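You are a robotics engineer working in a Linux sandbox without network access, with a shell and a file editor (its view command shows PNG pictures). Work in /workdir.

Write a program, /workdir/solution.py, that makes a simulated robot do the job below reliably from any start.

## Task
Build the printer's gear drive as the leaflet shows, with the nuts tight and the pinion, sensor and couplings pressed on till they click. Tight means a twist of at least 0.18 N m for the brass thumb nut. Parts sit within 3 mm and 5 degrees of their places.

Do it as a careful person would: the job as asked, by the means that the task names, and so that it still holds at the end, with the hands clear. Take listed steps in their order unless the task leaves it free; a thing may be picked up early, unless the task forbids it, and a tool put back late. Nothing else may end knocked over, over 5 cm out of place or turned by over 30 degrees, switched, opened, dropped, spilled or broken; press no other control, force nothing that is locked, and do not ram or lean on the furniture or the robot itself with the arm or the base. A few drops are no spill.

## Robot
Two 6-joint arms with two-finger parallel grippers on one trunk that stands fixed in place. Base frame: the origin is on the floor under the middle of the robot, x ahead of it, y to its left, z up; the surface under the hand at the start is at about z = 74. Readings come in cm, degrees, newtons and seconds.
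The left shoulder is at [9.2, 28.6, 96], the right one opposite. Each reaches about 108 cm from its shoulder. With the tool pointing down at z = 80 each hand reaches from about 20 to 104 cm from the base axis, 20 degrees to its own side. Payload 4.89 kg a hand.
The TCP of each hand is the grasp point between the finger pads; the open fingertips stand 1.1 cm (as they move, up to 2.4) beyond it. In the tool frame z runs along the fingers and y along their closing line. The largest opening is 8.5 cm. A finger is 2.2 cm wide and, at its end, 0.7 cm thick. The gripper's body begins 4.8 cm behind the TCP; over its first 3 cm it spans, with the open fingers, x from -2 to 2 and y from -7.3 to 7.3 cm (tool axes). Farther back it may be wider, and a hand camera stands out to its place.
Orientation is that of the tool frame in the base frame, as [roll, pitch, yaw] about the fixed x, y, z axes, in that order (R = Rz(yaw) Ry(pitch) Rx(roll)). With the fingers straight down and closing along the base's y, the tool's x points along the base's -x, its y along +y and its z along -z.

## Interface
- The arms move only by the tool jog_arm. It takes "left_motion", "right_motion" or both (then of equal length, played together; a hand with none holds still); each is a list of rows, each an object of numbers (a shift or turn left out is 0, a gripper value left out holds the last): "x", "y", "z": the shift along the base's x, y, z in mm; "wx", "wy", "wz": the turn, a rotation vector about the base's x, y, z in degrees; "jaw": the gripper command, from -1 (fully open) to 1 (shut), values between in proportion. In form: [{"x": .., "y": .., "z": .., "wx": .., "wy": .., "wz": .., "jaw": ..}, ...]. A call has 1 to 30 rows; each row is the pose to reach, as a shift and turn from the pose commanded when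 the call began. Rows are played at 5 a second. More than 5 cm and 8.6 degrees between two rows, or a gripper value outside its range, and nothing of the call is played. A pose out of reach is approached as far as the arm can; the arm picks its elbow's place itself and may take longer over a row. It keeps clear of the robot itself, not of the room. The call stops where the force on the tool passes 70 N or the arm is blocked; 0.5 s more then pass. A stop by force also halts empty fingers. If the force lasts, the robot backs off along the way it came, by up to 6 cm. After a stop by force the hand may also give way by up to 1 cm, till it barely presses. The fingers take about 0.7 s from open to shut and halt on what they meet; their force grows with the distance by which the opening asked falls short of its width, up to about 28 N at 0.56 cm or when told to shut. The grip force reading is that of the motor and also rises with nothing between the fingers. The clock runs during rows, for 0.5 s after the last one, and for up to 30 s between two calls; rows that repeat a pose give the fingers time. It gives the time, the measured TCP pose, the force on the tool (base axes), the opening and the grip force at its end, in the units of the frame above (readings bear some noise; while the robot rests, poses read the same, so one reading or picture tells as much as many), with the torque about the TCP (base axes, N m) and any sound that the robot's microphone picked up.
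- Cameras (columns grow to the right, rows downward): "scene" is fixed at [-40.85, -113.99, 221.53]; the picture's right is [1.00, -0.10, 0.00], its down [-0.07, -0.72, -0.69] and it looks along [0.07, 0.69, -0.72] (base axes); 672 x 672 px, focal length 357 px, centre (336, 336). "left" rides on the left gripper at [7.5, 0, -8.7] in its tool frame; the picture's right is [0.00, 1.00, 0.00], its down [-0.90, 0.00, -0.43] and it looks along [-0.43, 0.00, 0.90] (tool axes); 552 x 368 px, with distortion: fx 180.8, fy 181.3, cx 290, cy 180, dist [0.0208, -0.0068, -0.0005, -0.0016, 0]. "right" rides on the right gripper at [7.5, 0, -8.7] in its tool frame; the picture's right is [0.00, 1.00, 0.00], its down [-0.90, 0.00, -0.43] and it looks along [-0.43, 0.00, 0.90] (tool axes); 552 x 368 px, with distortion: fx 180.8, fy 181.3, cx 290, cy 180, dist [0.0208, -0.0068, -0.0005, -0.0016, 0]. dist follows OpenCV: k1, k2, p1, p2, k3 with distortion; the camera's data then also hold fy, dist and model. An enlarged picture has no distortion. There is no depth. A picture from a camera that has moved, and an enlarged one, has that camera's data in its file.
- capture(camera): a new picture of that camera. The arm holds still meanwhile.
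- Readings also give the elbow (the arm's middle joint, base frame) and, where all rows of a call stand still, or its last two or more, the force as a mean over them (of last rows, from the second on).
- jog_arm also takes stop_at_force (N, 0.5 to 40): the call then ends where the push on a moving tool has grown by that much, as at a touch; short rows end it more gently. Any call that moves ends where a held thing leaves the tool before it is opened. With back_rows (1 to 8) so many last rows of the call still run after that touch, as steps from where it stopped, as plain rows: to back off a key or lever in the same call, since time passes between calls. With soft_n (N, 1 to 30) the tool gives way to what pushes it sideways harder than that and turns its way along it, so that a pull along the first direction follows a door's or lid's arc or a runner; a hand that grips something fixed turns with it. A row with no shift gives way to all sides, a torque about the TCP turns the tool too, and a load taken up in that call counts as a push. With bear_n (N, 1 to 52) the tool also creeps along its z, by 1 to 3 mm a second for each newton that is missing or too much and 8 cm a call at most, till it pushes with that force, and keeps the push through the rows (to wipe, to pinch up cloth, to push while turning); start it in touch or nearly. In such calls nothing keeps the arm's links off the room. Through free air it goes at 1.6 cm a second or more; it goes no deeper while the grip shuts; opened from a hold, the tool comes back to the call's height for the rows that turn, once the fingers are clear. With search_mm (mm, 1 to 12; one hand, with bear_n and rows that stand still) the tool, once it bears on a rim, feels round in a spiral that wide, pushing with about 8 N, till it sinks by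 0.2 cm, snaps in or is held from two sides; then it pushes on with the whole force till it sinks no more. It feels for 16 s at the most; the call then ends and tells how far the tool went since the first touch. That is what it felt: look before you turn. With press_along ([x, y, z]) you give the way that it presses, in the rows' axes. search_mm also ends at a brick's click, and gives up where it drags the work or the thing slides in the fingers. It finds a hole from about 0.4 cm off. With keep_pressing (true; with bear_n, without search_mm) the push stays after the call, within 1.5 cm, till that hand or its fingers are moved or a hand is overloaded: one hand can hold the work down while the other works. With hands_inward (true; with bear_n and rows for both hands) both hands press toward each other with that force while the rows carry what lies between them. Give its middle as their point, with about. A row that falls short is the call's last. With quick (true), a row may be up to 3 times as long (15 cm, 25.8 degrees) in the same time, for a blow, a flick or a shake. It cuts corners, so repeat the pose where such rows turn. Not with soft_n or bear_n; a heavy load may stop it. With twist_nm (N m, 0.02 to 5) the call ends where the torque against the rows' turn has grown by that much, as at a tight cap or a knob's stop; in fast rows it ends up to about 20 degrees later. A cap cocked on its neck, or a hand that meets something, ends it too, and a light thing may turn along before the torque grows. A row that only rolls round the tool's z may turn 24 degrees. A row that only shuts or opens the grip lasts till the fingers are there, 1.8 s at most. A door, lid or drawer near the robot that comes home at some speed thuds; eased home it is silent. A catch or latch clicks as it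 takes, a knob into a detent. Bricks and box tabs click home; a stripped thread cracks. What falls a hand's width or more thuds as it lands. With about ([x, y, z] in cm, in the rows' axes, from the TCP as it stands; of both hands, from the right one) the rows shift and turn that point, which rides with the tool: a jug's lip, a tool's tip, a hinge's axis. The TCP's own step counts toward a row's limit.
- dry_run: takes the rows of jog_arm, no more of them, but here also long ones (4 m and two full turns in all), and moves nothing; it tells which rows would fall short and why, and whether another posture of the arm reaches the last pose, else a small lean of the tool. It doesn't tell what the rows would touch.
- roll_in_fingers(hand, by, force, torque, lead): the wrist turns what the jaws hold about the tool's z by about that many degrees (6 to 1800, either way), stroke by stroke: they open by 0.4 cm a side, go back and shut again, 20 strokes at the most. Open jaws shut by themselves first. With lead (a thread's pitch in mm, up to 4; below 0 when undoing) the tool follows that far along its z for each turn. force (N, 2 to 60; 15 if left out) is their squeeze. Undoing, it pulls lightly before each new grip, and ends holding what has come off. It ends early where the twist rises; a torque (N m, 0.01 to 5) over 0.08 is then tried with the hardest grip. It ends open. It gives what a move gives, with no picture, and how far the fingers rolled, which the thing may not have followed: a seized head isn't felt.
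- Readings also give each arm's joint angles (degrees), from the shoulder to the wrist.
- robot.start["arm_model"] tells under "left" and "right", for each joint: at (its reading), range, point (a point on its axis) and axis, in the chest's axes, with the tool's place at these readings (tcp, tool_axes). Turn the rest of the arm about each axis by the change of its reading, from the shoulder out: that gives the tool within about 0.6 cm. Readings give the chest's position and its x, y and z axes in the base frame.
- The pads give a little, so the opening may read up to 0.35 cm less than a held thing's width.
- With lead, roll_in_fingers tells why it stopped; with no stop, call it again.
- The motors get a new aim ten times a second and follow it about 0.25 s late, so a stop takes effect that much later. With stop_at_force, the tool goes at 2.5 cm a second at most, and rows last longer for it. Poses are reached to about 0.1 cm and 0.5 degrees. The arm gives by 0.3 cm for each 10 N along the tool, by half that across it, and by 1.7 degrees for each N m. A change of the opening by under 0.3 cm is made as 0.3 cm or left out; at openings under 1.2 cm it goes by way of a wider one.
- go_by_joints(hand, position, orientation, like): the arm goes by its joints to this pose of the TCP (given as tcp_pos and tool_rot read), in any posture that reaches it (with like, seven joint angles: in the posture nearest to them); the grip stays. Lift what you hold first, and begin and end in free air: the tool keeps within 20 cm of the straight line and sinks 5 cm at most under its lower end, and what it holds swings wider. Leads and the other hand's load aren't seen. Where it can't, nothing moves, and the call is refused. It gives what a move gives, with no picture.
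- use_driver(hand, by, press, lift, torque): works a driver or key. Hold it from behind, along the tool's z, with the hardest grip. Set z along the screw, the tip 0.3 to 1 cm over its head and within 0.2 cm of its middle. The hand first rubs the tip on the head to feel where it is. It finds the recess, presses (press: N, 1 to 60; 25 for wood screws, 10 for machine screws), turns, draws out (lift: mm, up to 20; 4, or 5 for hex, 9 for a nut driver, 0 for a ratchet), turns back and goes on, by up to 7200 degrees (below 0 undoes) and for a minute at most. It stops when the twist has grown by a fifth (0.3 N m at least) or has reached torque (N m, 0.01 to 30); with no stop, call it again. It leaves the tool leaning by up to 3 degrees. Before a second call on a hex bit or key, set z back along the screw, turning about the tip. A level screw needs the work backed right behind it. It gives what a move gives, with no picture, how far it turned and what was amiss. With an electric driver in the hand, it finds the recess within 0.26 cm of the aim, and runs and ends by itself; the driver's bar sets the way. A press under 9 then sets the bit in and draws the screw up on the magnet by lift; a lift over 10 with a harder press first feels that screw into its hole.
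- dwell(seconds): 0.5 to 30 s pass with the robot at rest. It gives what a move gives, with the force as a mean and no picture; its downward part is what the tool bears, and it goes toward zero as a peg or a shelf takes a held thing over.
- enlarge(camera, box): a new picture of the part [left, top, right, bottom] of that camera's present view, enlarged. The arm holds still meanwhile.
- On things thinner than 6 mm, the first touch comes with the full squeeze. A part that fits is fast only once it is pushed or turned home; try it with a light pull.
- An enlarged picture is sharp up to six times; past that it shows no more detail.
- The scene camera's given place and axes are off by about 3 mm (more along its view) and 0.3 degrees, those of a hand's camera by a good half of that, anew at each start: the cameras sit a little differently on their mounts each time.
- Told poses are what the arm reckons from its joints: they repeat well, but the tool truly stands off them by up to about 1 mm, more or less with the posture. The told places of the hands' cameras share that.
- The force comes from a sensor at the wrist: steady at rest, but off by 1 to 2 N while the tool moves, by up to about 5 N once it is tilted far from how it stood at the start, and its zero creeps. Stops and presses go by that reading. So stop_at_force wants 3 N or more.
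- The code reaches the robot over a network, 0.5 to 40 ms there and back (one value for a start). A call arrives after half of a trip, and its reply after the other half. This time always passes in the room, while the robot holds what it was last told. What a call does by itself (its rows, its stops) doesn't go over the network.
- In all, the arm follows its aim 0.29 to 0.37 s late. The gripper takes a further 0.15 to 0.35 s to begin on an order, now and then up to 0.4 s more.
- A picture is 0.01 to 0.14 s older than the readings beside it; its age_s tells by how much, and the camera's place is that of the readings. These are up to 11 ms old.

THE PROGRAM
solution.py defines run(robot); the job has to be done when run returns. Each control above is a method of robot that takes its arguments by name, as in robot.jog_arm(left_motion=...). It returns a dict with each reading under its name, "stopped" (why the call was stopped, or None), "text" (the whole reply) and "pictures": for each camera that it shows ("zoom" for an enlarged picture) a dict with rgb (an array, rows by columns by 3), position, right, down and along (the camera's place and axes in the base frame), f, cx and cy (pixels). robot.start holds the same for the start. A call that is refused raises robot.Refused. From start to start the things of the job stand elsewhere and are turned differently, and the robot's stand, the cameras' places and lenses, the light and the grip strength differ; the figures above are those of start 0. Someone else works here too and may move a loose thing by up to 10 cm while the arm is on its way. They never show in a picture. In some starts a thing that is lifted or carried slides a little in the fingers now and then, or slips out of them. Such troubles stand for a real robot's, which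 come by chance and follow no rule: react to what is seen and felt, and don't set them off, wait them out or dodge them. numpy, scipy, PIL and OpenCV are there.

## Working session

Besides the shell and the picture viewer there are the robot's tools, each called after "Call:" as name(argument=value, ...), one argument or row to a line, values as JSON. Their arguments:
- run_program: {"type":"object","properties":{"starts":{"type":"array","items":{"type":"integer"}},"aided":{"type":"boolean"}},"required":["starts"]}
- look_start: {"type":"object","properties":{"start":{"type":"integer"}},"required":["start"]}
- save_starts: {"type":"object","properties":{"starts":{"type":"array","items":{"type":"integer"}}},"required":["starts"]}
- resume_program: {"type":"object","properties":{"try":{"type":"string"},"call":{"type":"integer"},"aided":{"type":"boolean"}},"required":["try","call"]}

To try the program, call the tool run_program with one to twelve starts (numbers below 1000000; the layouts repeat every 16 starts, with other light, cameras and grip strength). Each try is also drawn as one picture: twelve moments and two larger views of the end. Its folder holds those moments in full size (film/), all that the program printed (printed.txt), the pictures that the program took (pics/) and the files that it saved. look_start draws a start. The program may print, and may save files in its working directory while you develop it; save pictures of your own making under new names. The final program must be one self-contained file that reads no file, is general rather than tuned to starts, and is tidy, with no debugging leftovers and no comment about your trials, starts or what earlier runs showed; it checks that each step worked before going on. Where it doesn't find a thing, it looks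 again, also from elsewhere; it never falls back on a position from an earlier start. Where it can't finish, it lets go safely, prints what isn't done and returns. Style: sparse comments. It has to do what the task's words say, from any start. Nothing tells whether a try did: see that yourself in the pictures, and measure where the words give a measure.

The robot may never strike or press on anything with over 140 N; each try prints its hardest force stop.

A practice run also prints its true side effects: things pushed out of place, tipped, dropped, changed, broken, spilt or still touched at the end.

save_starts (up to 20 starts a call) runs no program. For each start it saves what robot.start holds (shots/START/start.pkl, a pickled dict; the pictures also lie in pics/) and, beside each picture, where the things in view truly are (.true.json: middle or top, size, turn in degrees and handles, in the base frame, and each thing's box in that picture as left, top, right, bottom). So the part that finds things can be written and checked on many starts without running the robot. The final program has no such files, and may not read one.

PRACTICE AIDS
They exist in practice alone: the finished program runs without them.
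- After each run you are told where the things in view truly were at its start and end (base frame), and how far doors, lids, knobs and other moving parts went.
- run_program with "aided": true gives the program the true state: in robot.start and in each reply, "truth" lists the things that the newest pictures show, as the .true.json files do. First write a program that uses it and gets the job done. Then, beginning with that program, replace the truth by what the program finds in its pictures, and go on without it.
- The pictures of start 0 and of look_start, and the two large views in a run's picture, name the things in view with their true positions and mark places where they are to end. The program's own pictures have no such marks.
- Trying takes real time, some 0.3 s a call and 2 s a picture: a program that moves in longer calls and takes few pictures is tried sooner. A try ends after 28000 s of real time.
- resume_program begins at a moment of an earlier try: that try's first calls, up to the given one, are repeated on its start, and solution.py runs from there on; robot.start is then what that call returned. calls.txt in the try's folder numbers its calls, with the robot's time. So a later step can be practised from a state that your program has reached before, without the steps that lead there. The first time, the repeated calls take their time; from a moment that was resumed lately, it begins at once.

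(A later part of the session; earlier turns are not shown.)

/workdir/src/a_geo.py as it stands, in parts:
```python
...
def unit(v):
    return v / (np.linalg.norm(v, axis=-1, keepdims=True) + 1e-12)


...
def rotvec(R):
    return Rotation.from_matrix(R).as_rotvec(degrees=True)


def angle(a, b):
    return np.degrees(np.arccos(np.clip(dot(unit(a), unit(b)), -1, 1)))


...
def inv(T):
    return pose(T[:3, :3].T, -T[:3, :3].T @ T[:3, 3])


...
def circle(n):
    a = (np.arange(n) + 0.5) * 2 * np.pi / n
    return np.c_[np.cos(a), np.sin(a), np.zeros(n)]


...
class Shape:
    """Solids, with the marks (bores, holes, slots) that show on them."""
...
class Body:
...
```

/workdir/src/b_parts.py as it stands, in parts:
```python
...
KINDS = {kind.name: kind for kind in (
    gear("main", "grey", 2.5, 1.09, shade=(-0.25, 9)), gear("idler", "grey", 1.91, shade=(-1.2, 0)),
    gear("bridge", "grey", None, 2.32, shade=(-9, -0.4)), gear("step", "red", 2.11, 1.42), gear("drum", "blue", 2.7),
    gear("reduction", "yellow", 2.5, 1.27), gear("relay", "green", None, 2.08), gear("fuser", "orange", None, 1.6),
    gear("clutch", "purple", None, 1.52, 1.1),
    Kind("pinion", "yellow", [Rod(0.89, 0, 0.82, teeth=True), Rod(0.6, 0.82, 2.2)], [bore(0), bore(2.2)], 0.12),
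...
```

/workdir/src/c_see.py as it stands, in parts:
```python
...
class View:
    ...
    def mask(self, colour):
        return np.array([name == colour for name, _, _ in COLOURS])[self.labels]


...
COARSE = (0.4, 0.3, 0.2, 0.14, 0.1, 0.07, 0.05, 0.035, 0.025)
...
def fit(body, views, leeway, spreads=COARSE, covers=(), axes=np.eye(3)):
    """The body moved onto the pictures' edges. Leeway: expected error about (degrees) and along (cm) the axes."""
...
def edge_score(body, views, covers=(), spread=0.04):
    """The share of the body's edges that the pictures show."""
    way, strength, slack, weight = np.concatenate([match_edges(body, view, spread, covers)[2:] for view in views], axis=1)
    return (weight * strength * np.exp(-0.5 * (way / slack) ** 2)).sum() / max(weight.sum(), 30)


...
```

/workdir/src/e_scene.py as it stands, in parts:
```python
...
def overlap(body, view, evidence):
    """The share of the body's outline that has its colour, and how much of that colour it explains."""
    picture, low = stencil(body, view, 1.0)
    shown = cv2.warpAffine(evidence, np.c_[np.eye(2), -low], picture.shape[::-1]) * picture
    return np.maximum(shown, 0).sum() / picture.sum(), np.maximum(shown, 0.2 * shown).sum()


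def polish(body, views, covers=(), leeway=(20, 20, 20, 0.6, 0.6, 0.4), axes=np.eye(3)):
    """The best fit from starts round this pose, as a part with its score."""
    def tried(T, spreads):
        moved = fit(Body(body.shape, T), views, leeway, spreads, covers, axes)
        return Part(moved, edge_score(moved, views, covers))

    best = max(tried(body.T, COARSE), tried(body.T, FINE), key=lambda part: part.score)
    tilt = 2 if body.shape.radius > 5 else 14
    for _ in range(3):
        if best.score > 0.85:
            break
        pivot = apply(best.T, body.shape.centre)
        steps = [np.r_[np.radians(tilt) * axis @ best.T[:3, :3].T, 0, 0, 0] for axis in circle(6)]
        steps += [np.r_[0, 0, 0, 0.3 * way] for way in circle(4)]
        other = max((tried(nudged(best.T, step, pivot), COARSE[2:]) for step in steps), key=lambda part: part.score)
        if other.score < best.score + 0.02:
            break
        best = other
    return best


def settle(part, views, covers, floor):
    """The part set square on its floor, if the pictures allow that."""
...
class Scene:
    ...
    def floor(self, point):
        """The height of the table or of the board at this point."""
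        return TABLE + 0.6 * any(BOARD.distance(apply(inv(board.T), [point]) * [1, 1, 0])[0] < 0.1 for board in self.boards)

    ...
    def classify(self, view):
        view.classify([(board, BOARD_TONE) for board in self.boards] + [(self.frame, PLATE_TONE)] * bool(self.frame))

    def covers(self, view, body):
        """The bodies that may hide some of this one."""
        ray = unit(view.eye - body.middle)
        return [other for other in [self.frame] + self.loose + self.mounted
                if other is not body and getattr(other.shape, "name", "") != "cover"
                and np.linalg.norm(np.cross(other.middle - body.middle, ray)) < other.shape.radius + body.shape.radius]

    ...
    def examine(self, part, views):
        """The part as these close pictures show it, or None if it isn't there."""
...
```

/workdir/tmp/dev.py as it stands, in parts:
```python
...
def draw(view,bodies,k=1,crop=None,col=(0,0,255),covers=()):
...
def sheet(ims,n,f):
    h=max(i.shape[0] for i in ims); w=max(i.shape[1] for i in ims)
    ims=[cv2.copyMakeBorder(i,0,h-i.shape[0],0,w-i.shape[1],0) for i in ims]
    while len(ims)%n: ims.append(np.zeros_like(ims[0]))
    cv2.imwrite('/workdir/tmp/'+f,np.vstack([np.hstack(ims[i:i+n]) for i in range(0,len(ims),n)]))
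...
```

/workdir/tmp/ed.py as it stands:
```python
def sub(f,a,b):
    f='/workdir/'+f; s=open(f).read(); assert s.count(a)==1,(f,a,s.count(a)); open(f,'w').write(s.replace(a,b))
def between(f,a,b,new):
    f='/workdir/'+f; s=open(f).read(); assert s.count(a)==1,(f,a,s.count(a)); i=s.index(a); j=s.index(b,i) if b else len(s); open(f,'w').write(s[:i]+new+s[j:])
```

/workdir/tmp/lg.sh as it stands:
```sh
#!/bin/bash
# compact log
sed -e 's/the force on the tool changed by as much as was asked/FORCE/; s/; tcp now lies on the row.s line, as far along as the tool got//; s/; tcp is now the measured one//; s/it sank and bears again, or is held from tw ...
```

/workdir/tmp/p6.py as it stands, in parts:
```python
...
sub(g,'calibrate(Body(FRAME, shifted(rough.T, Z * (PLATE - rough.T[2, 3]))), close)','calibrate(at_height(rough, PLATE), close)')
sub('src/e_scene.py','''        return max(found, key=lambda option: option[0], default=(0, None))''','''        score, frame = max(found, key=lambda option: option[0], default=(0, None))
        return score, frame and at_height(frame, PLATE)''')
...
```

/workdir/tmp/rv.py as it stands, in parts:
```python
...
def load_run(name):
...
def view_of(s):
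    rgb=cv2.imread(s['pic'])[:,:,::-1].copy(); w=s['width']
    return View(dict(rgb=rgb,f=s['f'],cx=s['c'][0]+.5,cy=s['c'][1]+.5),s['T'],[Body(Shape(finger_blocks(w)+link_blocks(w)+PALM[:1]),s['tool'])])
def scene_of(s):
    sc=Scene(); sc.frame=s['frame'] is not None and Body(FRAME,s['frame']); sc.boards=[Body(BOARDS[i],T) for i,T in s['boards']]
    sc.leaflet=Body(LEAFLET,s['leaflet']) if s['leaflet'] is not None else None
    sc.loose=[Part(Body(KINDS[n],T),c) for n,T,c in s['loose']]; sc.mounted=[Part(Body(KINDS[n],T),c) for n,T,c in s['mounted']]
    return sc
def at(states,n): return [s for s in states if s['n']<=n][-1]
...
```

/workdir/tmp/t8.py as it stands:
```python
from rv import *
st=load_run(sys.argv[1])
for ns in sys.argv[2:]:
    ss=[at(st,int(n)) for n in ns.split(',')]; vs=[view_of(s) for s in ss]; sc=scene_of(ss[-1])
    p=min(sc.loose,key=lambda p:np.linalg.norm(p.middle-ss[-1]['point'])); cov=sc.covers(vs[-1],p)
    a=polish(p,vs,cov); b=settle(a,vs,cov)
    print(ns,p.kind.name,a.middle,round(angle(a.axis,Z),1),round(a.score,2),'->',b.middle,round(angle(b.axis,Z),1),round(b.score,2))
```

```bash
cd /workdir/tmp; ./lg.sh 015_start22 | sed -n '/== reduction/,/== clutch/p' | cut -c1-220 | head -70;  ./lg.sh 015_start22 | sed -n '/== relay/,/== sleeve/p' | cut -c1-220 | head -50
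```

```text
[200 422s] == reduction reduction
[200 422s] plan ('left', 'seat', 'cost 1.05 w 1.2 tilt 3 lean 0 tip [0.0, 0.0, 1.9]')
[202 426s] examine 1 reduction [71.4, 47.67, 75.16] tilt 11 sc 0.83
[202 426s] plan ('left', 'seat', 'cost 1.07 w 1.2 tilt 11 lean 0 tip [0.0, 0.0, 1.9]')
[204 428s] examine 2 reduction [71.42, 47.67, 75.29] tilt 12 sc 0.65
[204 428s] plan ('left', 'seat', 'cost 1.06 w 1.2 tilt 12 lean 0 tip [0.0, 0.0, 1.9]')
[206 434s] left {'stop_at_force': 6} [71.39, 48.39, 78.41] F [1.4, -0.1, 1.8] Tz -0.05 w 2.21 FORCE
[208 436s] !! pick the grip missed
[210 440s] frame [81.88, 3.7] 0.06 sc 0.75
[210 440s] review []
[210 440s] found reduction [71.42, 47.67, 75.29] tilt 12 sc 0.65 missing 0
[210 440s] plan ('left', 'seat', 'cost 1.29 w 1.2 tilt 12 lean 0 tip [0.0, 0.0, 1.9]')
[212 444s] examine 1 reduction [71.37, 47.64, 75.19] tilt 11 sc 0.83
[212 444s] plan ('left', 'seat', 'cost 1.19 w 1.2 tilt 11 lean 0 tip [0.0, 0.0, 1.9]')
[214 446s] examine 2 reduction [71.38, 47.63, 75.3] tilt 12 sc 0.66
[214 446s] plan ('left', 'seat', 'cost 1.30 w 1.2 tilt 12 lean 0 tip [0.0, 0.0, 1.9]')
[216 451s] left {'stop_at_force': 6} [71.37, 48.26, 78.39] F [1.2, 0.7, 2.0] Tz -0.07 w 2.16 FORCE
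[218 454s] !! pick the grip missed
[220 457s] frame [81.89, 3.71] 0.11 sc 0.74
[220 457s] review []
[220 457s] found reduction [71.38, 47.63, 75.3] tilt 12 sc 0.66 missing 0
[220 457s] plan ('left', 'seat', 'cost 1.36 w 1.2 tilt 12 lean 0 tip [0.0, 0.0, 1.9]')
[222 461s] examine 1 reduction [71.41, 47.64, 75.16] tilt 11 sc 0.83
[222 461s] plan ('left', 'seat', 'cost 1.22 w 1.2 tilt 11 lean 0 tip [0.0, 0.0, 1.9]')
[224 464s] examine 2 reduction [71.41, 47.64, 75.25] tilt 12 sc 0.65
[224 464s] plan ('left', 'seat', 'cost 1.19 w 1.2 tilt 12 lean 0 tip [0.0, 0.0, 1.9]')
[226 468s] left {'stop_at_force': 6} [71.41, 48.26, 78.38] F [1.4, -0.3, 1.4] Tz -0.07 w 2.21 FORCE
[228 470s] !! pick the grip missed
[230 474s] frame [81.88, 3.72] 0.09 sc 0.75
[230 474s] review []
[230 474s] found reduction [71.41, 47.64, 75.25] tilt 12 sc 0.65 missing 0
[230 474s] plan ('left', 'seat', 'cost 1.51 w 1.2 tilt 12 lean 0 tip [0.0, 0.0, 1.9]')
[232 478s] examine 1 reduction [71.4, 47.66, 75.2] tilt 12 sc 0.82
[232 478s] plan ('left', 'seat', 'cost 1.26 w 1.2 tilt 12 lean 0 tip [0.0, 0.0, 1.9]')
[234 480s] examine 2 reduction [71.4, 47.65, 75.28] tilt 12 sc 0.66
[234 480s] plan ('left', 'seat', 'cost 1.47 w 1.2 tilt 12 lean 0 tip [0.0, 0.0, 1.9]')
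[236 485s] left {'stop_at_force': 6} [71.36, 48.25, 78.32] F [-0.6, 0.6, 5.7] Tz -0.04 w 2.23 
[240 494s] load w 1.15 [-0.16, 0.0, 0.02] [-0.0, 9.2, 0.0]
[240 494s] frame [81.95, 3.69] 0.09 sc 0.77
[242 501s] left SEARCH [81.8, 7.85, 82.92] F [1.0, -0.1, 0.0] Tz -0.01 w 1.15 went [-0.19, 0.02, -0.82] | SANK
[244 502s] load w 1.15 [-0.01, 0.0, 0.03] [0.1, -1.5, -0.0]
[244 502s] frame [81.96, 3.68] 0.08 sc 0.77
[246 508s] left SEARCH [82.0, 7.8, 82.72] F [-0.6, -0.2, 0.5] Tz 0.0 w 1.15 went [-0.05, -0.01, -1.03] | SANK
[248 509s] load w 1.15 [-0.01, 0.0, 0.01] [0.0, -1.2, -0.0]
[248 509s] frame [81.95, 3.7] 0.07 sc 0.77
[250 521s] left SEARCH [82.2, 7.79, 82.14] F [0.7, -0.2, 1.1] Tz -0.01 w 1.15 went [0.17, -0.03, -0.64] | SANK
[251 522s] !! lower_on it didn't go on
[254 526s] load w 1.15 [-0.01, -0.0, 0.01] [0.1, -0.5, -0.0]
[256 530s] left {'stop_at_force': 3} [65.56, 0.2, 78.31] F [-0.1, -0.3, 0.6] Tz -0.02 w 1.15 FORCE
[258 533s] released [-15.94, -3.73, -3.02] tilt 0
[260 535s] frame [81.89, 3.7] 0.04 sc 0.75
[260 535s] review ['reduction [65.96, -0.06, 75.35] tilt 1 sc 0.65']
[260 535s] found reduction [65.96, -0.06, 75.35] tilt 1 sc 0.65 missing 0
[260 535s] plan ('left', 'seat', 'cost 1.25 w 1.2 tilt 1 lean 0 tip [0.0, 0.0, 2.0]')
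[262 537s] examine 1 reduction [65.88, 0.02, 75.35] tilt 0 sc 0.79
[262 537s] plan ('left', 'seat', 'cost 1.19 w 1.2 tilt 0 lean 0 tip [0.0, 0.0, 1.9]')
[264 541s] examine 2 reduction [65.86, 0.06, 75.45] tilt 2 sc 0.75
[264 541s] plan ('left', 'seat', 'cost 1.55 w 1.2 tilt 2 lean 0 tip [0.0, 0.0, 1.9]')
[266 546s] left {'stop_at_force': 6} [65.9, -0.09, 78.37] F [0.7, 0.0, 0.2] Tz -0.01 w 2.16 
[270 554s] load w 1.2 [-0.02, 0.0, -0.02] [-0.1, -1.2, -0.0]
[270 554s] frame [81.94, 3.68] 0.13 sc 0.77
[272 564s] left SEARCH [82.51, 7.66, 81.35] F [1.6, 0.0, 1.2] Tz -0.03 w 1.2 went [-0.06, 0.0, 0.0] | SANK
[274 567s] released [0.55, 3.99, 0.08] tilt 0
[276 569s] frame [81.89, 3.68] 0.06 sc 0.77
[276 569s] verified reduction 0.79 absent [('clutch', 0.18)]
[276 569s] == clutch clutch
[308 639s] == relay relay
[308 639s] plan ('left', 'seat', 'cost 1.11 w 1.2 tilt 3 lean 0 tip [0.0, 0.0, 1.9]')
[310 642s] examine 1 relay [81.38, 24.4, 75.95] tilt 0 sc 0.87
[310 642s] plan ('left', 'seat', 'cost 1.04 w 1.2 tilt 0 lean 0 tip [0.0, 0.0, 1.9]')
[312 644s] examine 2 relay [81.41, 24.4, 75.95] tilt 0 sc 0.77
[312 644s] plan ('left', 'seat', 'cost 1.04 w 1.2 tilt 0 lean 0 tip [0.0, 0.0, 1.9]')
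[314 649s] left {'stop_at_force': 6} [81.41, 24.39, 78.92] F [0.9, -0.2, 0.2] Tz -0.01 w 2.21 
[316 652s] left {} [84.02, 25.43, 81.72] F [0.0, -0.7, 0.4] Tz -0.02 w 0.0 the held thing left the tool
[316 652s] !! pick it slipped out of the fingers
[318 654s] frame [81.87, 3.72] 0.05 sc 0.77
[318 654s] review []
[320 656s] found relay [84.56, 25.81, 76.07] tilt 34 sc 0.80 missing 0
[320 656s] plan ('left', 'seat', 'cost 3.22 w 1.2 tilt 29 lean 7 tip [0.05, 0.0, 2.07]')
[322 659s] examine 1 relay [84.58, 25.83, 76.09] tilt 33 sc 0.82
[322 659s] plan ('left', 'seat', 'cost 3.07 w 1.2 tilt 26 lean 7 tip [0.05, 0.0, 2.07]')
[323 662s] left {} [87.14, 27.59, 83.7] F [2.4, 0.0, 2.0] Tz -0.11 w 2.23 left hand out of reach, approached as far as the arm can: row 8 (row 8: joint 3 at its end (1 is at the shoulder); short by 1.0 cm and 0.0 degrees
[323 662s] !! travel the arm was stopped on its way
[325 665s] frame [81.88, 3.73] 0.04 sc 0.76
[325 665s] review []
[325 665s] found relay [84.58, 25.83, 76.09] tilt 33 sc 0.82 missing 0
[325 665s] plan ('left', 'seat', 'cost 2.98 w 1.2 tilt 27 lean 7 tip [0.05, 0.0, 2.07]')
[327 668s] examine 1 relay [84.57, 25.83, 76.12] tilt 32 sc 0.81
[327 668s] plan ('left', 'seat', 'cost 2.92 w 1.2 tilt 26 lean 7 tip [0.05, 0.0, 2.07]')
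[329 671s] examine 2 relay [84.59, 25.83, 76.15] tilt 33 sc 0.79
[329 671s] plan ('left', 'seat', 'cost 3.21 w 1.2 tilt 27 lean 7 tip [0.04, 0.0, 2.17]')
[331 677s] left {'stop_at_force': 6} [85.98, 26.67, 79.01] F [3.6, 0.0, 1.9] Tz -0.15 w 2.16 
[335 684s] load w 1.2 [0.03, 0.0, 0.1] [0.1, 1.1, -0.0]
[335 684s] frame [81.93, 3.68] 0.04 sc 0.79
[337 692s] left SEARCH [80.76, 10.7, 81.76] F [1.2, -1.0, 0.8] Tz 0.0 w 1.2 went [-0.1, 0.02, 0.0] | SANK
[339 695s] released [-0.82, 6.94, 0.12] tilt 1
[341 698s] frame [81.87, 3.71] -0.01 sc 0.77
[341 698s] verified relay 0.8 absent [('sleeve', 0.16)]
[341 698s] == sleeve left stud
```

```bash
cd /workdir/tmp; python3 - <<'E'
from ed import *
sub('src/e_scene.py','''        steps += [np.r_[0, 0, 0, 0.3 * way] for way in circle(4)]
''','''        steps += [np.r_[0, 0, 0, way] for way in [*0.3 * circle(4), *np.outer((-0.5, 0.5, 1.0), unit(views[0].eye - pivot))]]
''')
sub('tmp/t8.py','b=settle(a,vs,cov)','b=settle(a,vs,cov,sc.floor(a.middle))')
E
python3 t8.py 015_start25 182 182,184 192,194 202,204; python3 t8.py 015_start22 202 202,204 212,214 262,264 327,329
```

```text
182 bridge [72.641 36.037 75.473] 15.1 0.32 -> [72.641 36.037 75.473] 15.1 0.32
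182,184 bridge [73.087 37.017 75.982] 0.6 0.78 -> [73.093 37.022 75.986] 0.0 0.78
192,194 bridge [73.098 37.037 76.026] 0.2 0.81 -> [73.1   37.037 76.028] 0.0 0.81
202,204 bridge [73.082 37.009 76.057] 0.4 0.79 -> [73.083 37.013 76.06 ] 0.0 0.78
202 reduction [71.405 47.672 75.176] 11.3 0.83 -> [71.405 47.672 75.176] 11.3 0.83
202,204 reduction [71.38  47.672 75.852] 11.4 0.77 -> [71.38  47.672 75.852] 11.4 0.77
212,214 reduction [71.351 47.647 75.782] 11.4 0.75 -> [71.351 47.647 75.782] 11.4 0.75
262,264 reduction [65.861  0.063 75.452] 2.4 0.75 -> [65.861  0.063 75.452] 2.4 0.75
327,329 relay [84.592 25.826 76.154] 32.8 0.79 -> [84.592 25.826 76.154] 32.8 0.79
```

```bash
cd /workdir/tmp; for s in 20 21 22 23 25 30; do echo "== $s"; ./lg.sh 015_start$s | grep -E "prepared|GONE|found" | cut -c1-260; done
```

```text
== 20
[41 75s] prepared [81.89, 3.7, 77.0] [[0.0, 0.0, 0.01], [-0.01, -0.01, -0.02]] missing [('nut', 1)]
[99 213s] examine 2 GONE pinion [62.11, 0.02, 75.1] tilt 0 sc 0.73
[101 216s] found pinion [62.1, -0.04, 75.1] tilt 1 sc 0.87 missing 0
== 21
[41 77s] prepared [81.89, -1.28, 77.0] [[0.0, 0.0, 0.05], [-0.0, -0.0, 0.0]] missing [('sleeve', 1)]
[45 85s] examine 2 GONE sensor [74.63, -36.5, 75.08] tilt 93 sc 0.68
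[47 91s] found sensor [76.34, -41.32, 75.13] tilt 91 sc 0.57 missing 0
[61 120s] found sensor [57.99, 0.05, 75.12] tilt 0 sc 0.60 missing 0
[117 239s] examine 2 GONE pinion [65.91, -0.0, 75.1] tilt 0 sc 0.77
[120 248s] found pinion [65.88, -0.08, 75.11] tilt 2 sc 0.85 missing 0
[498 1517s] found coupling [83.55, -5.84, 80.95] tilt 1 sc 0.89 missing 0
== 22
[41 76s] prepared [81.89, 3.69, 77.0] [[0.0, 0.0, 0.03], [0.04, 0.08, 0.05]] missing [('pinion', -1), ('nut', 1)]
[96 197s] examine 2 GONE pinion [65.9, -0.21, 75.1] tilt 0 sc 0.70
[98 200s] found pinion [70.43, 5.05, 75.09] tilt 2 sc 0.80 missing 0
[210 440s] found reduction [71.42, 47.67, 75.29] tilt 12 sc 0.65 missing 0
[220 457s] found reduction [71.38, 47.63, 75.3] tilt 12 sc 0.66 missing 0
[230 474s] found reduction [71.41, 47.64, 75.25] tilt 12 sc 0.65 missing 0
[260 535s] found reduction [65.96, -0.06, 75.35] tilt 1 sc 0.65 missing 0
[320 656s] found relay [84.56, 25.81, 76.07] tilt 34 sc 0.80 missing 0
[325 665s] found relay [84.58, 25.83, 76.09] tilt 33 sc 0.82 missing 0
== 23
[41 77s] prepared [81.92, 3.69, 77.0] [[0.0, 0.0, 0.04], [-0.01, 0.05, 0.03]] missing []
[46 89s] found sensor [72.98, -34.47, 75.1] tilt 93 sc 0.70 missing 0
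[51 101s] found sensor [72.97, -34.45, 75.01] tilt 93 sc 0.72 missing 0
[65 131s] found sensor [66.07, 0.02, 75.09] tilt 13 sc 0.60 missing 0
[345 743s] examine 2 GONE cover [57.98, -0.04, 75.15] tilt 0 sc 0.80
[347 749s] found cover [58.5, 3.92, 75.79] tilt 3 sc 0.45 missing 0
[349 752s] examine 1 GONE cover [58.5, 3.92, 75.79] tilt 3 sc 0.45
[351 755s] found cover [58.55, 8.03, 75.71] tilt 2 sc 0.60 missing 0
== 25
[41 75s] prepared [81.84, -6.27, 77.0] [[0.0, 0.0, 0.03], [-0.09, 0.03, -0.1]] missing [('sleeve', 1)]
[126 246s] examine 2 GONE main [83.13, 37.41, 75.19] tilt 14 sc 0.76
[130 254s] found main [83.04, 37.47, 75.95] tilt 15 sc 0.64 missing 0
[190 388s] found bridge [73.22, 37.04, 75.44] tilt 5 sc 0.65 missing 0
[200 405s] found bridge [73.2, 37.02, 75.49] tilt 5 sc 0.68 missing 0
[210 422s] found bridge [73.14, 37.01, 75.35] tilt 0 sc 0.59 missing 0
[220 440s] found bridge [73.19, 37.04, 75.52] tilt 5 sc 0.68 missing 0
== 30
[41 74s] prepared [81.9, -6.26, 77.0] [[0.0, 0.0, 0.01], [-0.01, 0.01, 0.0]] missing []
[94 188s] examine 2 GONE pinion [62.03, -0.02, 75.1] tilt 0 sc 0.80
[97 197s] found pinion [56.68, -2.88, 75.1] tilt 1 sc 0.84 missing 0
[99 199s] examine 1 GONE pinion [56.68, -2.88, 75.1] tilt 1 sc 0.84
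[101 202s] found pinion [54.68, -3.85, 75.1] tilt 2 sc 0.70 missing 0
[200 441s] found bridge [75.57, 34.88, 76.03] tilt 15 sc 0.56 missing 0
[357 773s] found cover [89.1, -33.31, 76.56] tilt 0 sc 0.73 missing 0
```

```bash
cd /workdir/tmp; for s in 19 20 21 22 23 25 26 27 30; do ./lg.sh 015_start$s | grep -E "verified" | sed 's/.*verified //' ; done | awk '{k=$1; v[k]=v[k]" "$2; gsub(/[\[\]\(\),\047]/,""); a[$4]=a[$4]" "$5} END{for(k in v) print k, "present:", v[k], "| absent:", a[k]}'; for s in 19 20 21 22 23 25 26 27 30; do echo -n "$s snaps: "; grep -c "heard: snap" ../runs/015_start$s/log.txt; done
```

```text
idler present:  0.87 0.87 0.86 0.87 0.91 0.85 0.79 0.86 0.85 | absent:  0.31 0.18 0.29 0.3 0.33 0.23 0.22 0.24 0.19
pinion present:  0.79 0.77 0.78 0.79 0.81 0.76 0.8 0.71 0.82 | absent:  0.26 0.31 0.3 0.34 0.33 0.33 0.25 0.22 0.32
step present:  0.81 0.8 0.82 0.8 0.82 0.85 0.81 0.81 0.82 | absent:  0.18 0.15 0.19 0.15 0.15 0.19 0.18 0.13 0.19
drum present:  0.72 0.74 0.71 0.73 0.74 0.71 0.71 0.71 0.74 | absent:  0.14 0.13 0.15 0.14 0.14 0.13 0.15 0.14 0.15
nut present:  0.86 0.83 0.87 0.0 0.83 0.88 0.84 0.84 0.84 0.84 0.78 0.85 0.86 0.8 0.85 0.83 0.83 0.85 0.82 0.83 0.86 0.81 0.84 0.86 0.85 0.84 0.78 | absent:  0.15 0.18 0.18 0.15 0.18 0.13 0.15 0.19 0.21 0.19 0.16 0.17 0.0 0.16 0.13 0.0 0.0 0.0 0.17 0.13 0.0 0.18 0.14 0.01 0.22 0.16 0.22
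relay present:  0.79 0.8 0.76 0.8 0.82 0.8 0.81 0.78 0.83 | absent:  0.28 0.27 0.27 0.28 0.29 0.05 0.34 0.28 0.29
main present:  0.75 0.72 0.76 0.72 0.73 0.82 0.78 0.73 0.8 | absent:  0.21 0.2 0.2 0.22 0.21 0.14 0.21 0.2 0.13
fuser present:  0.71 0.68 0.67 0.67 0.68 0.7 0.7 0.66 0.69 | absent:  0.16 0.14 0.17 0.16 0.16 0.08 0.15 0.14 0.17
reduction present:  0.83 0.81 0.84 0.79 0.81 0.83 0.83 0.79 0.8 | absent:  0.17 0.17 0.17 0.17 0.18 0.13 0.15 0.21 0.15
sensor present:  0.65 0.69 0.66 0.66 0.66 0.65 0.65 0.65 0.64 | absent: 
coupling present:  0.89 0.9 0.87 0.88 0.88 0.9 0.84 0.86 0.87 0.88 0.86 0.89 0.87 0.87 0.86 0.89 0.85 0.86 | absent:  0.11 0.18 0.08 0.14 0.1 0.18 0.08 0.19 0.07 0.12 0.0 0.0 0.1 0.18 0.13 0.15 0.14 0.18
clutch present:  0.85 0.85 0.86 0.85 0.84 0.83 0.83 0.84 0.84 | absent:  0.2 0.2 0.23 0.18 0.2 0.05 0.22 0.18 0.17
bridge present:  0.69 0.73 0.7 0.77 0.75 0.8 0.71 0.78 | absent:  0.25 0.25 0.24 0.25 0.25 0.25 0.34 0.27 0.23
cover present:  0.71 0.7 0.71 0.67 0.68 0.72 0.71 0.7 0.68 | absent:  0.31 0.35 0.32 0.3 0.36 0.72 0.27 0.25 0.25
sleeve present:  0.59 0.73 0.73 0.49 0.67 0.8 0.55 0.72 0.74 0.67 0.69 0.74 0.56 0.71 0.73 0.58 0.76 0.7 0.61 0.72 0.74 0.61 0.72 0.63 0.58 0.74 0.73 | absent:  0.18 0.2 0.21 0.17 0.2 0.21 0.19 0.23 0.24 0.16 0.22 0.21 0.17 0.05 0.22 0.0 0.0 0.0 0.14 0.24 0.24 0.16 0.18 0.17 0.14 0.18 0.25
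19 snaps: 4
20 snaps: 4
21 snaps: 4
22 snaps: 4
23 snaps: 4
25 snaps: 4
26 snaps: 4
27 snaps: 4
30 snaps: 4
```

```bash
cd /workdir/tmp; ./lg.sh 015_start20 | grep -E "verified (nut|sleeve)" | cut -c1-200;  ./lg.sh 015_start20 | sed -n '/== pinion/,/== idler/p' | cut -c1-200 | head -24; ./lg.sh 015_start21 | grep -B4 "GONE pinion" | cut -c1-200
```

```text
[283 620s] verified sleeve 0.49 absent [('sleeve', 0.2)]
[300 658s] verified sleeve 0.67 absent [('sleeve', 0.21)]
[330 717s] verified sleeve 0.8 absent [('cover', 0.35)]
[375 974s] verified nut 0.0 absent [('nut', 0.18)]
[403 1175s] verified nut 0.83 absent [('nut', 0.13)]
[430 1371s] verified nut 0.88 absent [('coupling', 0.08)]
[74 148s] == pinion pinion
[74 148s] plan ('left', 'stand', 'cost 8.37 w 1.2 tilt 41 lean 52 tip [0.31, 0.0, 1.38]')
[76 154s] examine 1 pinion [76.15, -26.06, 75.37] tilt 102 sc 0.66
[76 154s] plan ('right', 'lay', 'cost 12.44 w 1.5 tilt 19 lean 105 tip [0.16, 0.0, 0.04]')
[79 167s] examine 2 pinion [76.08, -26.08, 75.35] tilt 90 sc 0.71
[79 167s] plan ('right', 'stand', 'cost 12.52 w 1.2 tilt 45 lean 45 tip [0.35, 0.0, 1.2]')
[82 175s] examine 2 pinion [76.09, -26.09, 75.36] tilt 90 sc 0.69
[82 175s] plan ('right', 'stand', 'cost 8.01 w 1.2 tilt 45 lean 45 tip [0.35, 0.0, 1.2]')
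[84 180s] right {'stop_at_force': 6} [74.35, -26.58, 77.43] F [-0.9, 1.7, -0.8] Tz -0.26 w 2.19 
[88 188s] load w 1.2 [-0.0, -0.0, -0.01] [-0.0, 1.0, -0.0]
[90 191s] right {'stop_at_force': 3} [64.02, -0.44, 76.99] F [0.6, 0.1, 2.4] Tz 0.05 w 1.2 FORCE
[92 195s] released [-19.83, -3.71, -2.98] tilt 0
[92 195s] plan ('right', 'seat', 'cost 0.44 w 1.2 tilt 0 lean 0 tip [0.0, 0.0, 1.0]')
[94 198s] examine 1 pinion [62.07, 0.02, 75.1] tilt 180 sc 0.92
[94 198s] plan ('right', 'lay', 'cost 11.52 w 1.5 tilt 60 lean 120 tip [0.16, 0.0, 0.79]')
[96 204s] examine 2 pinion [62.11, 0.02, 75.1] tilt 0 sc 0.73
[96 204s] plan ('left', 'seat', 'cost 1.85 w 1.2 tilt 0 lean 0 tip [0.0, 0.0, 1.0]')
[99 213s] examine 2 GONE pinion [62.11, 0.02, 75.1] tilt 0 sc 0.73
[99 213s] !! pick it isn't where it was seen
[101 216s] frame [81.9, 3.71] -0.05 sc 0.76
[101 216s] review []
[101 216s] found pinion [62.1, -0.04, 75.1] tilt 1 sc 0.87 missing 0
[101 216s] plan ('left', 'seat', 'cost 0.50 w 1.2 tilt 1 lean 0 tip [0.0, 0.0, 1.0]')
[103 219s] examine 1 pinion [62.08, 0.01, 75.1] tilt 180 sc 0.91
[112 224s] examine 1 pinion [65.92, -0.01, 75.1] tilt 180 sc 0.89
[112 224s] plan ('right', 'lay', 'cost 15.57 w 1.5 tilt 60 lean 120 tip [0.16, 0.0, 0.79]')
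[114 229s] examine 2 pinion [65.91, -0.0, 75.1] tilt 0 sc 0.77
[114 229s] plan ('left', 'seat', 'cost 1.85 w 1.2 tilt 0 lean 0 tip [0.0, 0.0, 1.0]')
[117 239s] examine 2 GONE pinion [65.91, -0.0, 75.1] tilt 0 sc 0.77
```

```bash
cd /workdir/tmp; python3 rv.py 015_start20 94 96 99 375 283 -r
```

```text
(no output)
```

View /workdir/tmp/m0.png

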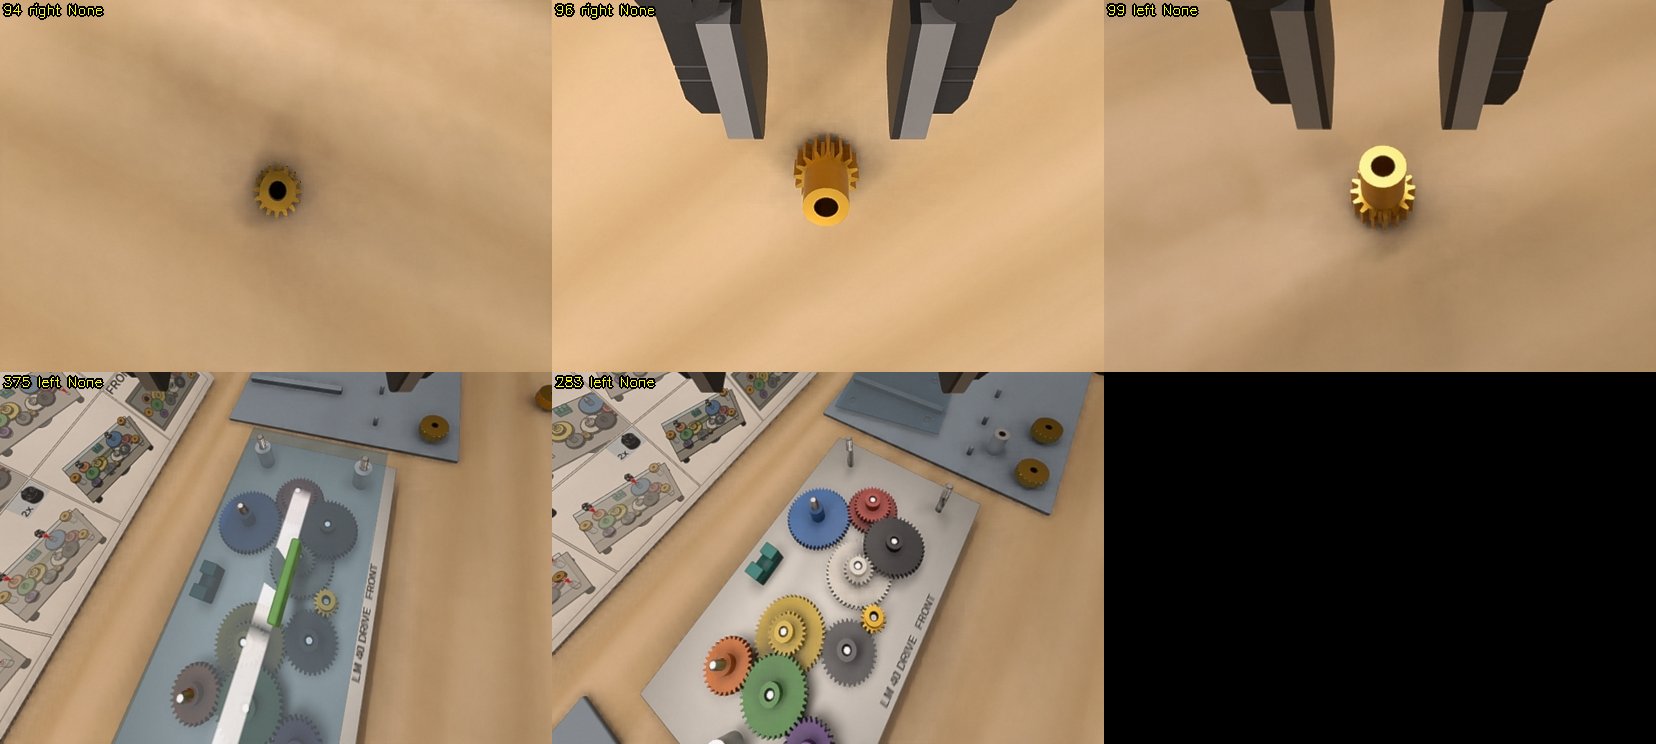

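```bash
cd /workdir/tmp; cat > t22.py <<'E'
from rv import *
st=load_run(sys.argv[1])
for ns in sys.argv[2:]:
    ss=[at(st,int(n)) for n in ns.split(',')]; vs=[view_of(s) for s in ss]; sc=scene_of(ss[-1])
    p=min(sc.loose,key=lambda p:np.linalg.norm(p.middle-ss[-1]['point'])); cov=sc.covers(vs[-1],p)
    sc.classify(vs[-1])
    a=polish(p,vs,cov); b=settle(a,vs,cov,sc.floor(a.middle))
    print(ns,p.kind.name,b.middle,round(angle(b.axis,Z),1),round(b.score,2),[round(edge_score(b,[v],cov),2) for v in vs],overlap(b,vs[-1],vs[-1].mask(p.kind.colour).astype(np.float32))[0])
    for v in vs:
        c=settle(polish(p,[v],cov),[v],cov,sc.floor(a.middle)); print('    single',c.middle,round(angle(c.axis,Z),1),round(c.score,2))
    r=sc.examine(p,vs); print('    examine',r and (r.middle,round(angle(r.axis,Z),1),round(r.score,2)))
E
python3 t22.py 015_start20 94 94,96 94,99 96,99 103; python3 t22.py 015_start21 112,117;  python3 t22.py 015_start25 124,126
```

```text
94 pinion [62.073  0.03  75.1  ] 0.0 0.69 [np.float64(0.69)] 0.67840374
    single [62.073  0.03  75.1  ] 0.0 0.69
    examine (array([62.071,  0.016, 75.1  ]), np.float64(180.0), np.float64(0.92))
94,96 pinion [62.101  0.013 75.1  ] 180.0 0.64 [np.float64(0.83), np.float64(0.54)] 0.6672783
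    single [62.071  0.018 75.1  ] 180.0 0.92
    single [62.409 -0.31  75.458] 170.3 0.64
    examine (array([62.11 ,  0.016, 75.1  ]), np.float64(0.0), np.float64(0.73))
94,99 pinion [62.107 -0.037 75.1  ] 0.0 0.7 [np.float64(0.51), np.float64(0.83)] 0.76117676
    single [62.091  0.016 75.1  ] 0.0 0.66
    single [62.113 -0.053 75.1  ] 0.0 0.86
    examine None
96,99 pinion [62.113 -0.015 75.1  ] 0.0 0.74 [np.float64(0.74), np.float64(0.74)] 0.7591428
    single [62.111  0.014 75.1  ] 0.0 0.8
    single [62.113 -0.053 75.1  ] 0.0 0.86
    examine (array([62.113, -0.015, 75.1  ]), np.float64(0.0), np.float64(0.74))
103 pinion [62.062  0.034 75.1  ] 0.0 0.65 [np.float64(0.65)] 0.6898971
    single [62.062  0.034 75.1  ] 0.0 0.65
    examine (array([62.077,  0.012, 75.1  ]), np.float64(180.0), np.float64(0.91))
112,117 pinion [65.92  -0.046 75.1  ] 0.0 0.68 [np.float64(0.69), np.float64(0.68)] 0.80648875
    single [65.928 -0.003 75.1  ] 0.0 0.67
    single [65.922 -0.093 75.1  ] 0.0 0.85
    examine None
124,126 main [83.123 37.417 75.893] 12.7 0.72 [np.float64(0.75), np.float64(0.7)] 0.89663064
    single [83.125 37.403 75.17 ] 13.7 0.76
    single [83.342 37.259 75.63 ] 14.5 0.71
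    examine (array([83.123, 37.417, 75.893]), np.float64(12.7), np.float64(0.72))
```

```bash
cd /workdir/tmp; ./lg.sh 015_start21 | sed -n '/== coupling drum/,$p' | cut -c1-200; ./lg.sh 015_start23 | sed -n '/== sensor/,/== pinion/p' | cut -c1-200
```

```text
[483 1490s] == coupling drum
[483 1490s] plan ('right', 'seat', 'cost 1.64 w 1.8 tilt 3 lean 0 tip [0.3, 0.0, 0.4]')
[485 1494s] examine 1 coupling [71.69, -45.17, 74.81] tilt 13 sc 0.54
[485 1494s] plan ('right', 'seat', 'cost 2.21 w 1.8 tilt 13 lean 0 tip [0.3, 0.0, 0.5]')
[487 1496s] examine 2 coupling [71.71, -45.28, 74.85] tilt 0 sc 0.48
[487 1496s] plan ('right', 'seat', 'cost 1.71 w 1.8 tilt 0 lean 0 tip [0.3, 0.0, 0.2]')
[489 1500s] right {'stop_at_force': 6} [71.67, -45.58, 76.6] F [0.2, -0.4, 1.5] Tz 0.01 w 2.85 
[493 1510s] load w 1.78 [-0.08, -0.0, -0.12] [-0.0, 26.7, 0.0]
[493 1510s] frame [81.65, -1.18] 0.21 sc 0.52
[493 1510s] !! lower_on it can't be brought to its place as it is held
[494 1511s] !! set_down there's no way to set it down
[494 1511s] !! set_down there's no way to set it down
[496 1515s] released [3.45, -4.14, 8.26] tilt 27
[498 1517s] frame [81.6, -1.19] 0.12 sc 0.64
[498 1517s] review ['coupling [83.55, -5.84, 80.95] tilt 1 sc 0.89']
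[498 1517s] found coupling [83.55, -5.84, 80.95] tilt 1 sc 0.89 missing 0
[498 1517s] plan ('right', 'seat', 'cost 1.03 w 1.8 tilt 1 lean 0 tip [0.0, 0.0, 0.3]')
[500 1521s] examine 1 coupling [83.53, -5.83, 80.91] tilt 0 sc 0.93
[500 1521s] plan ('right', 'seat', 'cost 1.18 w 1.8 tilt 0 lean 0 tip [0.0, 0.0, 0.5]')
[502 1525s] examine 2 coupling [83.54, -5.84, 81.01] tilt 0 sc 0.84
[502 1525s] plan ('right', 'seat', 'cost 0.92 w 1.8 tilt 0 lean 0 tip [0.0, 0.0, 0.2]')
[504 1530s] right {'stop_at_force': 6} [83.5, -5.81, 82.73] F [0.4, -0.5, 1.7] Tz 0.01 w 2.81 
[508 1535s] load w 1.78 [-0.03, -0.0, -0.03] [0.1, 0.4, -0.0]
[508 1535s] frame [81.64, -1.19] 0.19 sc 0.51
[510 1545s] right SEARCH [85.26, -5.3, 83.31] F [-1.3, -0.5, 1.9] Tz 0.01 w 1.78 went [-0.1, -0.04, -0.3] | SANK
[511 1547s] right {'bear_n': 14} [85.27, -5.3, 83.28] F [-5.0, -1.1, 13.5] Tz 0.01 w 1.78 
[512 1549s] right {'bear_n': 19} [85.35, -5.27, 82.69] F [-3.2, -1.7, 10.8] Tz 0.0 w 1.78 heard: snap
[514 1553s] released [3.78, -4.07, 3.11] tilt 1
[516 1555s] frame [81.61, -1.22] 0.11 sc 0.64
[516 1555s] verified coupling 0.9 absent []
[517 1559s] end cpu 121 MB 206
[41 77s] == sensor tab
[41 77s] plan ('right', 'stand', 'cost 7.61 w 2.6 tilt 44 lean 45 tip [-0.59, 0.0, 1.01]')
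[43 81s] examine 1 sensor [72.98, -34.47, 75.1] tilt 93 sc 0.70
[43 81s] plan ('right', 'stand', 'cost 8.01 w 2.6 tilt 48 lean 45 tip [-0.59, 0.0, 1.01]')
[44 85s] right {} [77.13, -32.51, 81.14] F [-1.6, -1.3, -1.1] Tz -0.09 w 3.61 right hand out of reach, approached as far as the arm can: row 10 (row 10: joint 3 at its end (1 is at the shoulder); shor
[44 85s] !! travel the arm was stopped on its way
[46 89s] frame [81.88, 3.68] -0.12 sc 0.77
[46 89s] review ['sleeve [79.01, -11.47, 75.55] tilt 29 sc 0.88']
[46 89s] found sensor [72.98, -34.47, 75.1] tilt 93 sc 0.70 missing 0
[46 89s] plan ('right', 'stand', 'cost 8.27 w 2.6 tilt 48 lean 45 tip [-0.59, 0.0, 1.01]')
[48 93s] examine 1 sensor [72.97, -34.45, 75.01] tilt 93 sc 0.72
[48 93s] plan ('right', 'stand', 'cost 8.42 w 2.6 tilt 48 lean 45 tip [-0.69, 0.0, 1.12]')
[49 97s] right {} [77.19, -32.57, 81.24] F [-1.4, -1.2, -1.1] Tz -0.08 w 3.61 right hand out of reach, approached as far as the arm can: row 10 (row 10: joint 3 at its end (1 is at the shoulder); shor
[49 97s] !! travel the arm was stopped on its way
[51 101s] frame [81.88, 3.69] -0.12 sc 0.76
[51 101s] review ['sleeve [79.01, -11.47, 75.55] tilt 29 sc 0.88']
[51 101s] found sensor [72.97, -34.45, 75.01] tilt 93 sc 0.72 missing 0
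[51 101s] plan ('right', 'stand', 'cost 8.61 w 2.6 tilt 48 lean 45 tip [-0.59, 0.0, 1.01]')
[53 105s] examine 1 sensor [72.96, -34.5, 75.0] tilt 93 sc 0.68
[53 105s] plan ('right', 'stand', 'cost 8.61 w 2.6 tilt 48 lean 45 tip [-0.59, 0.0, 1.01]')
[55 110s] examine 2 sensor [72.99, -34.47, 75.2] tilt 90 sc 0.63
[55 110s] plan ('right', 'stand', 'cost 7.79 w 2.6 tilt 45 lean 45 tip [-0.37, 0.0, 1.22]')
[57 116s] right {'stop_at_force': 6} [74.66, -33.8, 77.22] F [-0.9, -1.4, -0.7] Tz -0.13 w 3.57 
[61 124s] load w 2.58 [-0.0, 0.01, 0.1] [0.2, 13.0, -0.0]
[63 128s] right {'stop_at_force': 3} [64.23, -1.09, 76.92] F [0.6, 2.8, 1.2] Tz -0.13 w 2.58 FORCE
[65 131s] released [-16.01, -3.83, -2.98] tilt 13
[65 131s] found sensor [66.07, 0.02, 75.09] tilt 13 sc 0.60 missing 0
[65 131s] plan ('left', 'seat', 'cost 1.63 w 1.2 tilt 13 lean 0 tip [-0.0, -0.6, 0.8]')
[67 134s] examine 1 sensor [66.06, -0.07, 75.1] tilt 5 sc 0.72
[67 134s] plan ('left', 'seat', 'cost 1.59 w 1.2 tilt 5 lean 0 tip [0.0, 0.0, 0.9]')
[70 144s] examine 2 sensor [66.03, -0.03, 75.1] tilt 0 sc 0.69
[70 144s] plan ('left', 'seat', 'cost 1.09 w 1.2 tilt 0 lean 0 tip [-0.0, -0.9, 0.9]')
[72 150s] left {'stop_at_force': 6} [65.55, 0.78, 77.25] F [0.0, 0.0, 0.4] Tz 0.01 w 2.2 
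[76 157s] load w 1.22 [-0.03, 0.0, -0.08] [0.0, 0.4, -0.0]
[76 157s] frame [81.89, 3.63] 0.1 sc 0.75
[78 169s] left SEARCH [86.83, 6.08, 80.35] F [-0.2, -0.6, 0.7] Tz 0.03 w 1.22 went [-0.11, 0.12, 0.0] | SANK
[79 170s] left {'bear_n': 14} [86.83, 6.11, 80.28] F [-3.3, 1.6, 13.4] Tz -0.03 w 1.22 
[80 172s] left {'bear_n': 19} [86.8, 6.11, 80.23] F [-4.4, 1.8, 19.1] Tz -0.05 w 1.22 heard: snap
[82 176s] released [5.0, 1.47, 0.06] tilt 2
[84 179s] frame [81.86, 3.7] 0.16 sc 0.76
[84 179s] verified sensor 0.66 absent [('pinion', 0.33)]
[84 179s] == pinion pinion
```

```bash
cd /workdir/tmp; cat > t23.py <<'E'
from rv import *
ims=[]
for a in sys.argv[1:]:
    r,n=a.split(':'); st=load_run(r); s=at(st,int(n)); v=view_of(s); k=KINDS[s['load']]; held=Body(k,s['tool']@s['rel'])
    p=polish(held,[v],(),(2,8,2,.12,.05,.25),s['tool'][:3,:3]); q=fit(held,[v],(2,8,2,.12,.05,.25),COARSE,(),s['tool'][:3,:3])
    print(a,round(edge_score(held,[v]),2),'fit',round(edge_score(q,[v]),2),np.round(rotvec(inv(s['tool'])[:3,:3]@q.T[:3,:3]@s['rel'][:3,:3].T),1),'polish',round(p.score,2),np.round(rotvec(inv(s['tool'])[:3,:3]@p.T[:3,:3]@s['rel'][:3,:3].T),1))
    v0=v; im=cv2.resize(v.rgb[:,:,::-1],None,fx=1,fy=1)
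    ims+= [draw(v,[Body(Shape([],[np.c_[[k.middle],[X],0]]),held.T)],3,2.4),draw(v,[held],3,2.4),draw(v,[p],3,2.4)]
sheet([cv2.resize(i,None,fx=1.6,fy=1.6) for i in ims],3,'m0.png')
E
python3 t23.py 015_start21:493 015_start23:61 015_start22:240
```

```text
015_start21:493 0.33 fit 0.43 [ 0.  -0.5  0. ] polish 0.56 [-0.  26.7  0. ]
015_start23:61 0.62 fit 0.61 [ 0.  -0.   0.1] polish 0.69 [ 0.1 12.4  0. ]
015_start22:240 0.45 fit 0.48 [ 0.  -0.6  0. ] polish 0.65 [-0.   6.8  0. ]
```

View /workdir/tmp/m0.png

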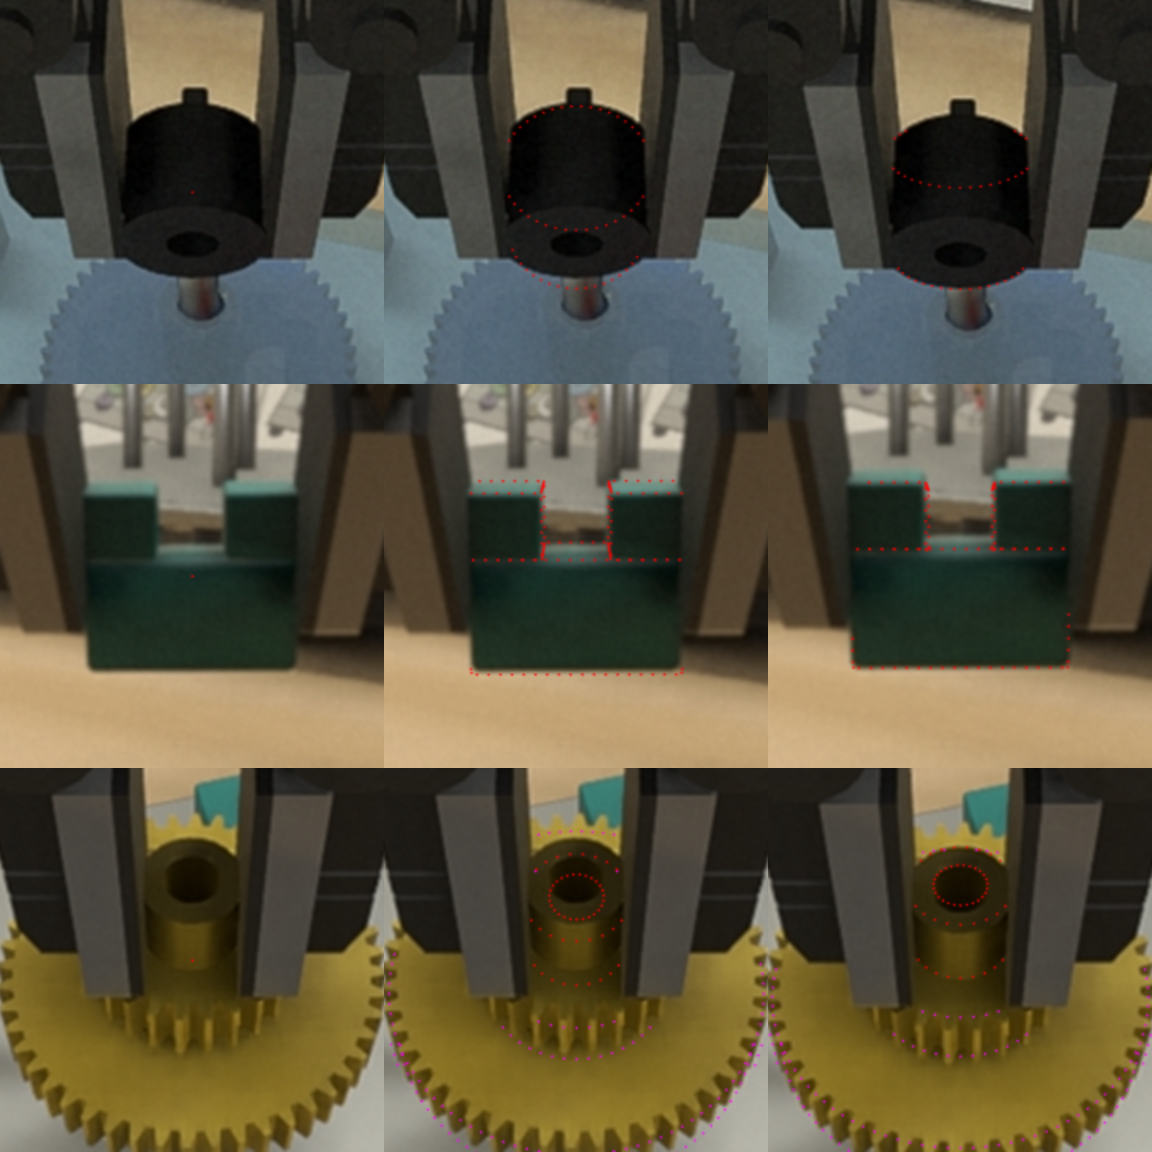

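```bash
cd /workdir/tmp; cat > t24.py <<'E'
from rv import *
ims=[]
for a in sys.argv[1:]:
    r,n=a.split(':'); st=load_run(r); s=at(st,int(n)); v=view_of(s); sc=scene_of(s)
    p=min(sc.loose,key=lambda p:np.linalg.norm(p.middle-s['point'])); print(a,p.kind.name,p.middle,round(angle(p.axis,Z)),round(p.score,2))
    ims+= [draw(v,[Body(Shape([],[np.c_[[p.kind.middle],[X],0]]),p.T)],3,1.5*p.kind.radius),draw(v,[p],3,1.5*p.kind.radius)]
sheet([cv2.resize(i,None,fx=1.4,fy=1.4) for i in ims],4,'m0.png')
E
python3 t24.py 015_start21:485 015_start21:487; grep -i coupling ../runs/015_start21/*.json | head -3; ls ../runs/015_start21
```

```text
015_start21:485 coupling [ 71.728 -45.353  74.838] 3 0.47
015_start21:487 coupling [ 71.685 -45.169  74.808] 13 0.54
calls.txt
film
film.png
log.txt
pics
printed.txt
solution.py
states.pklgrep: ../runs/015_start21/*.json: No such file or directory
```

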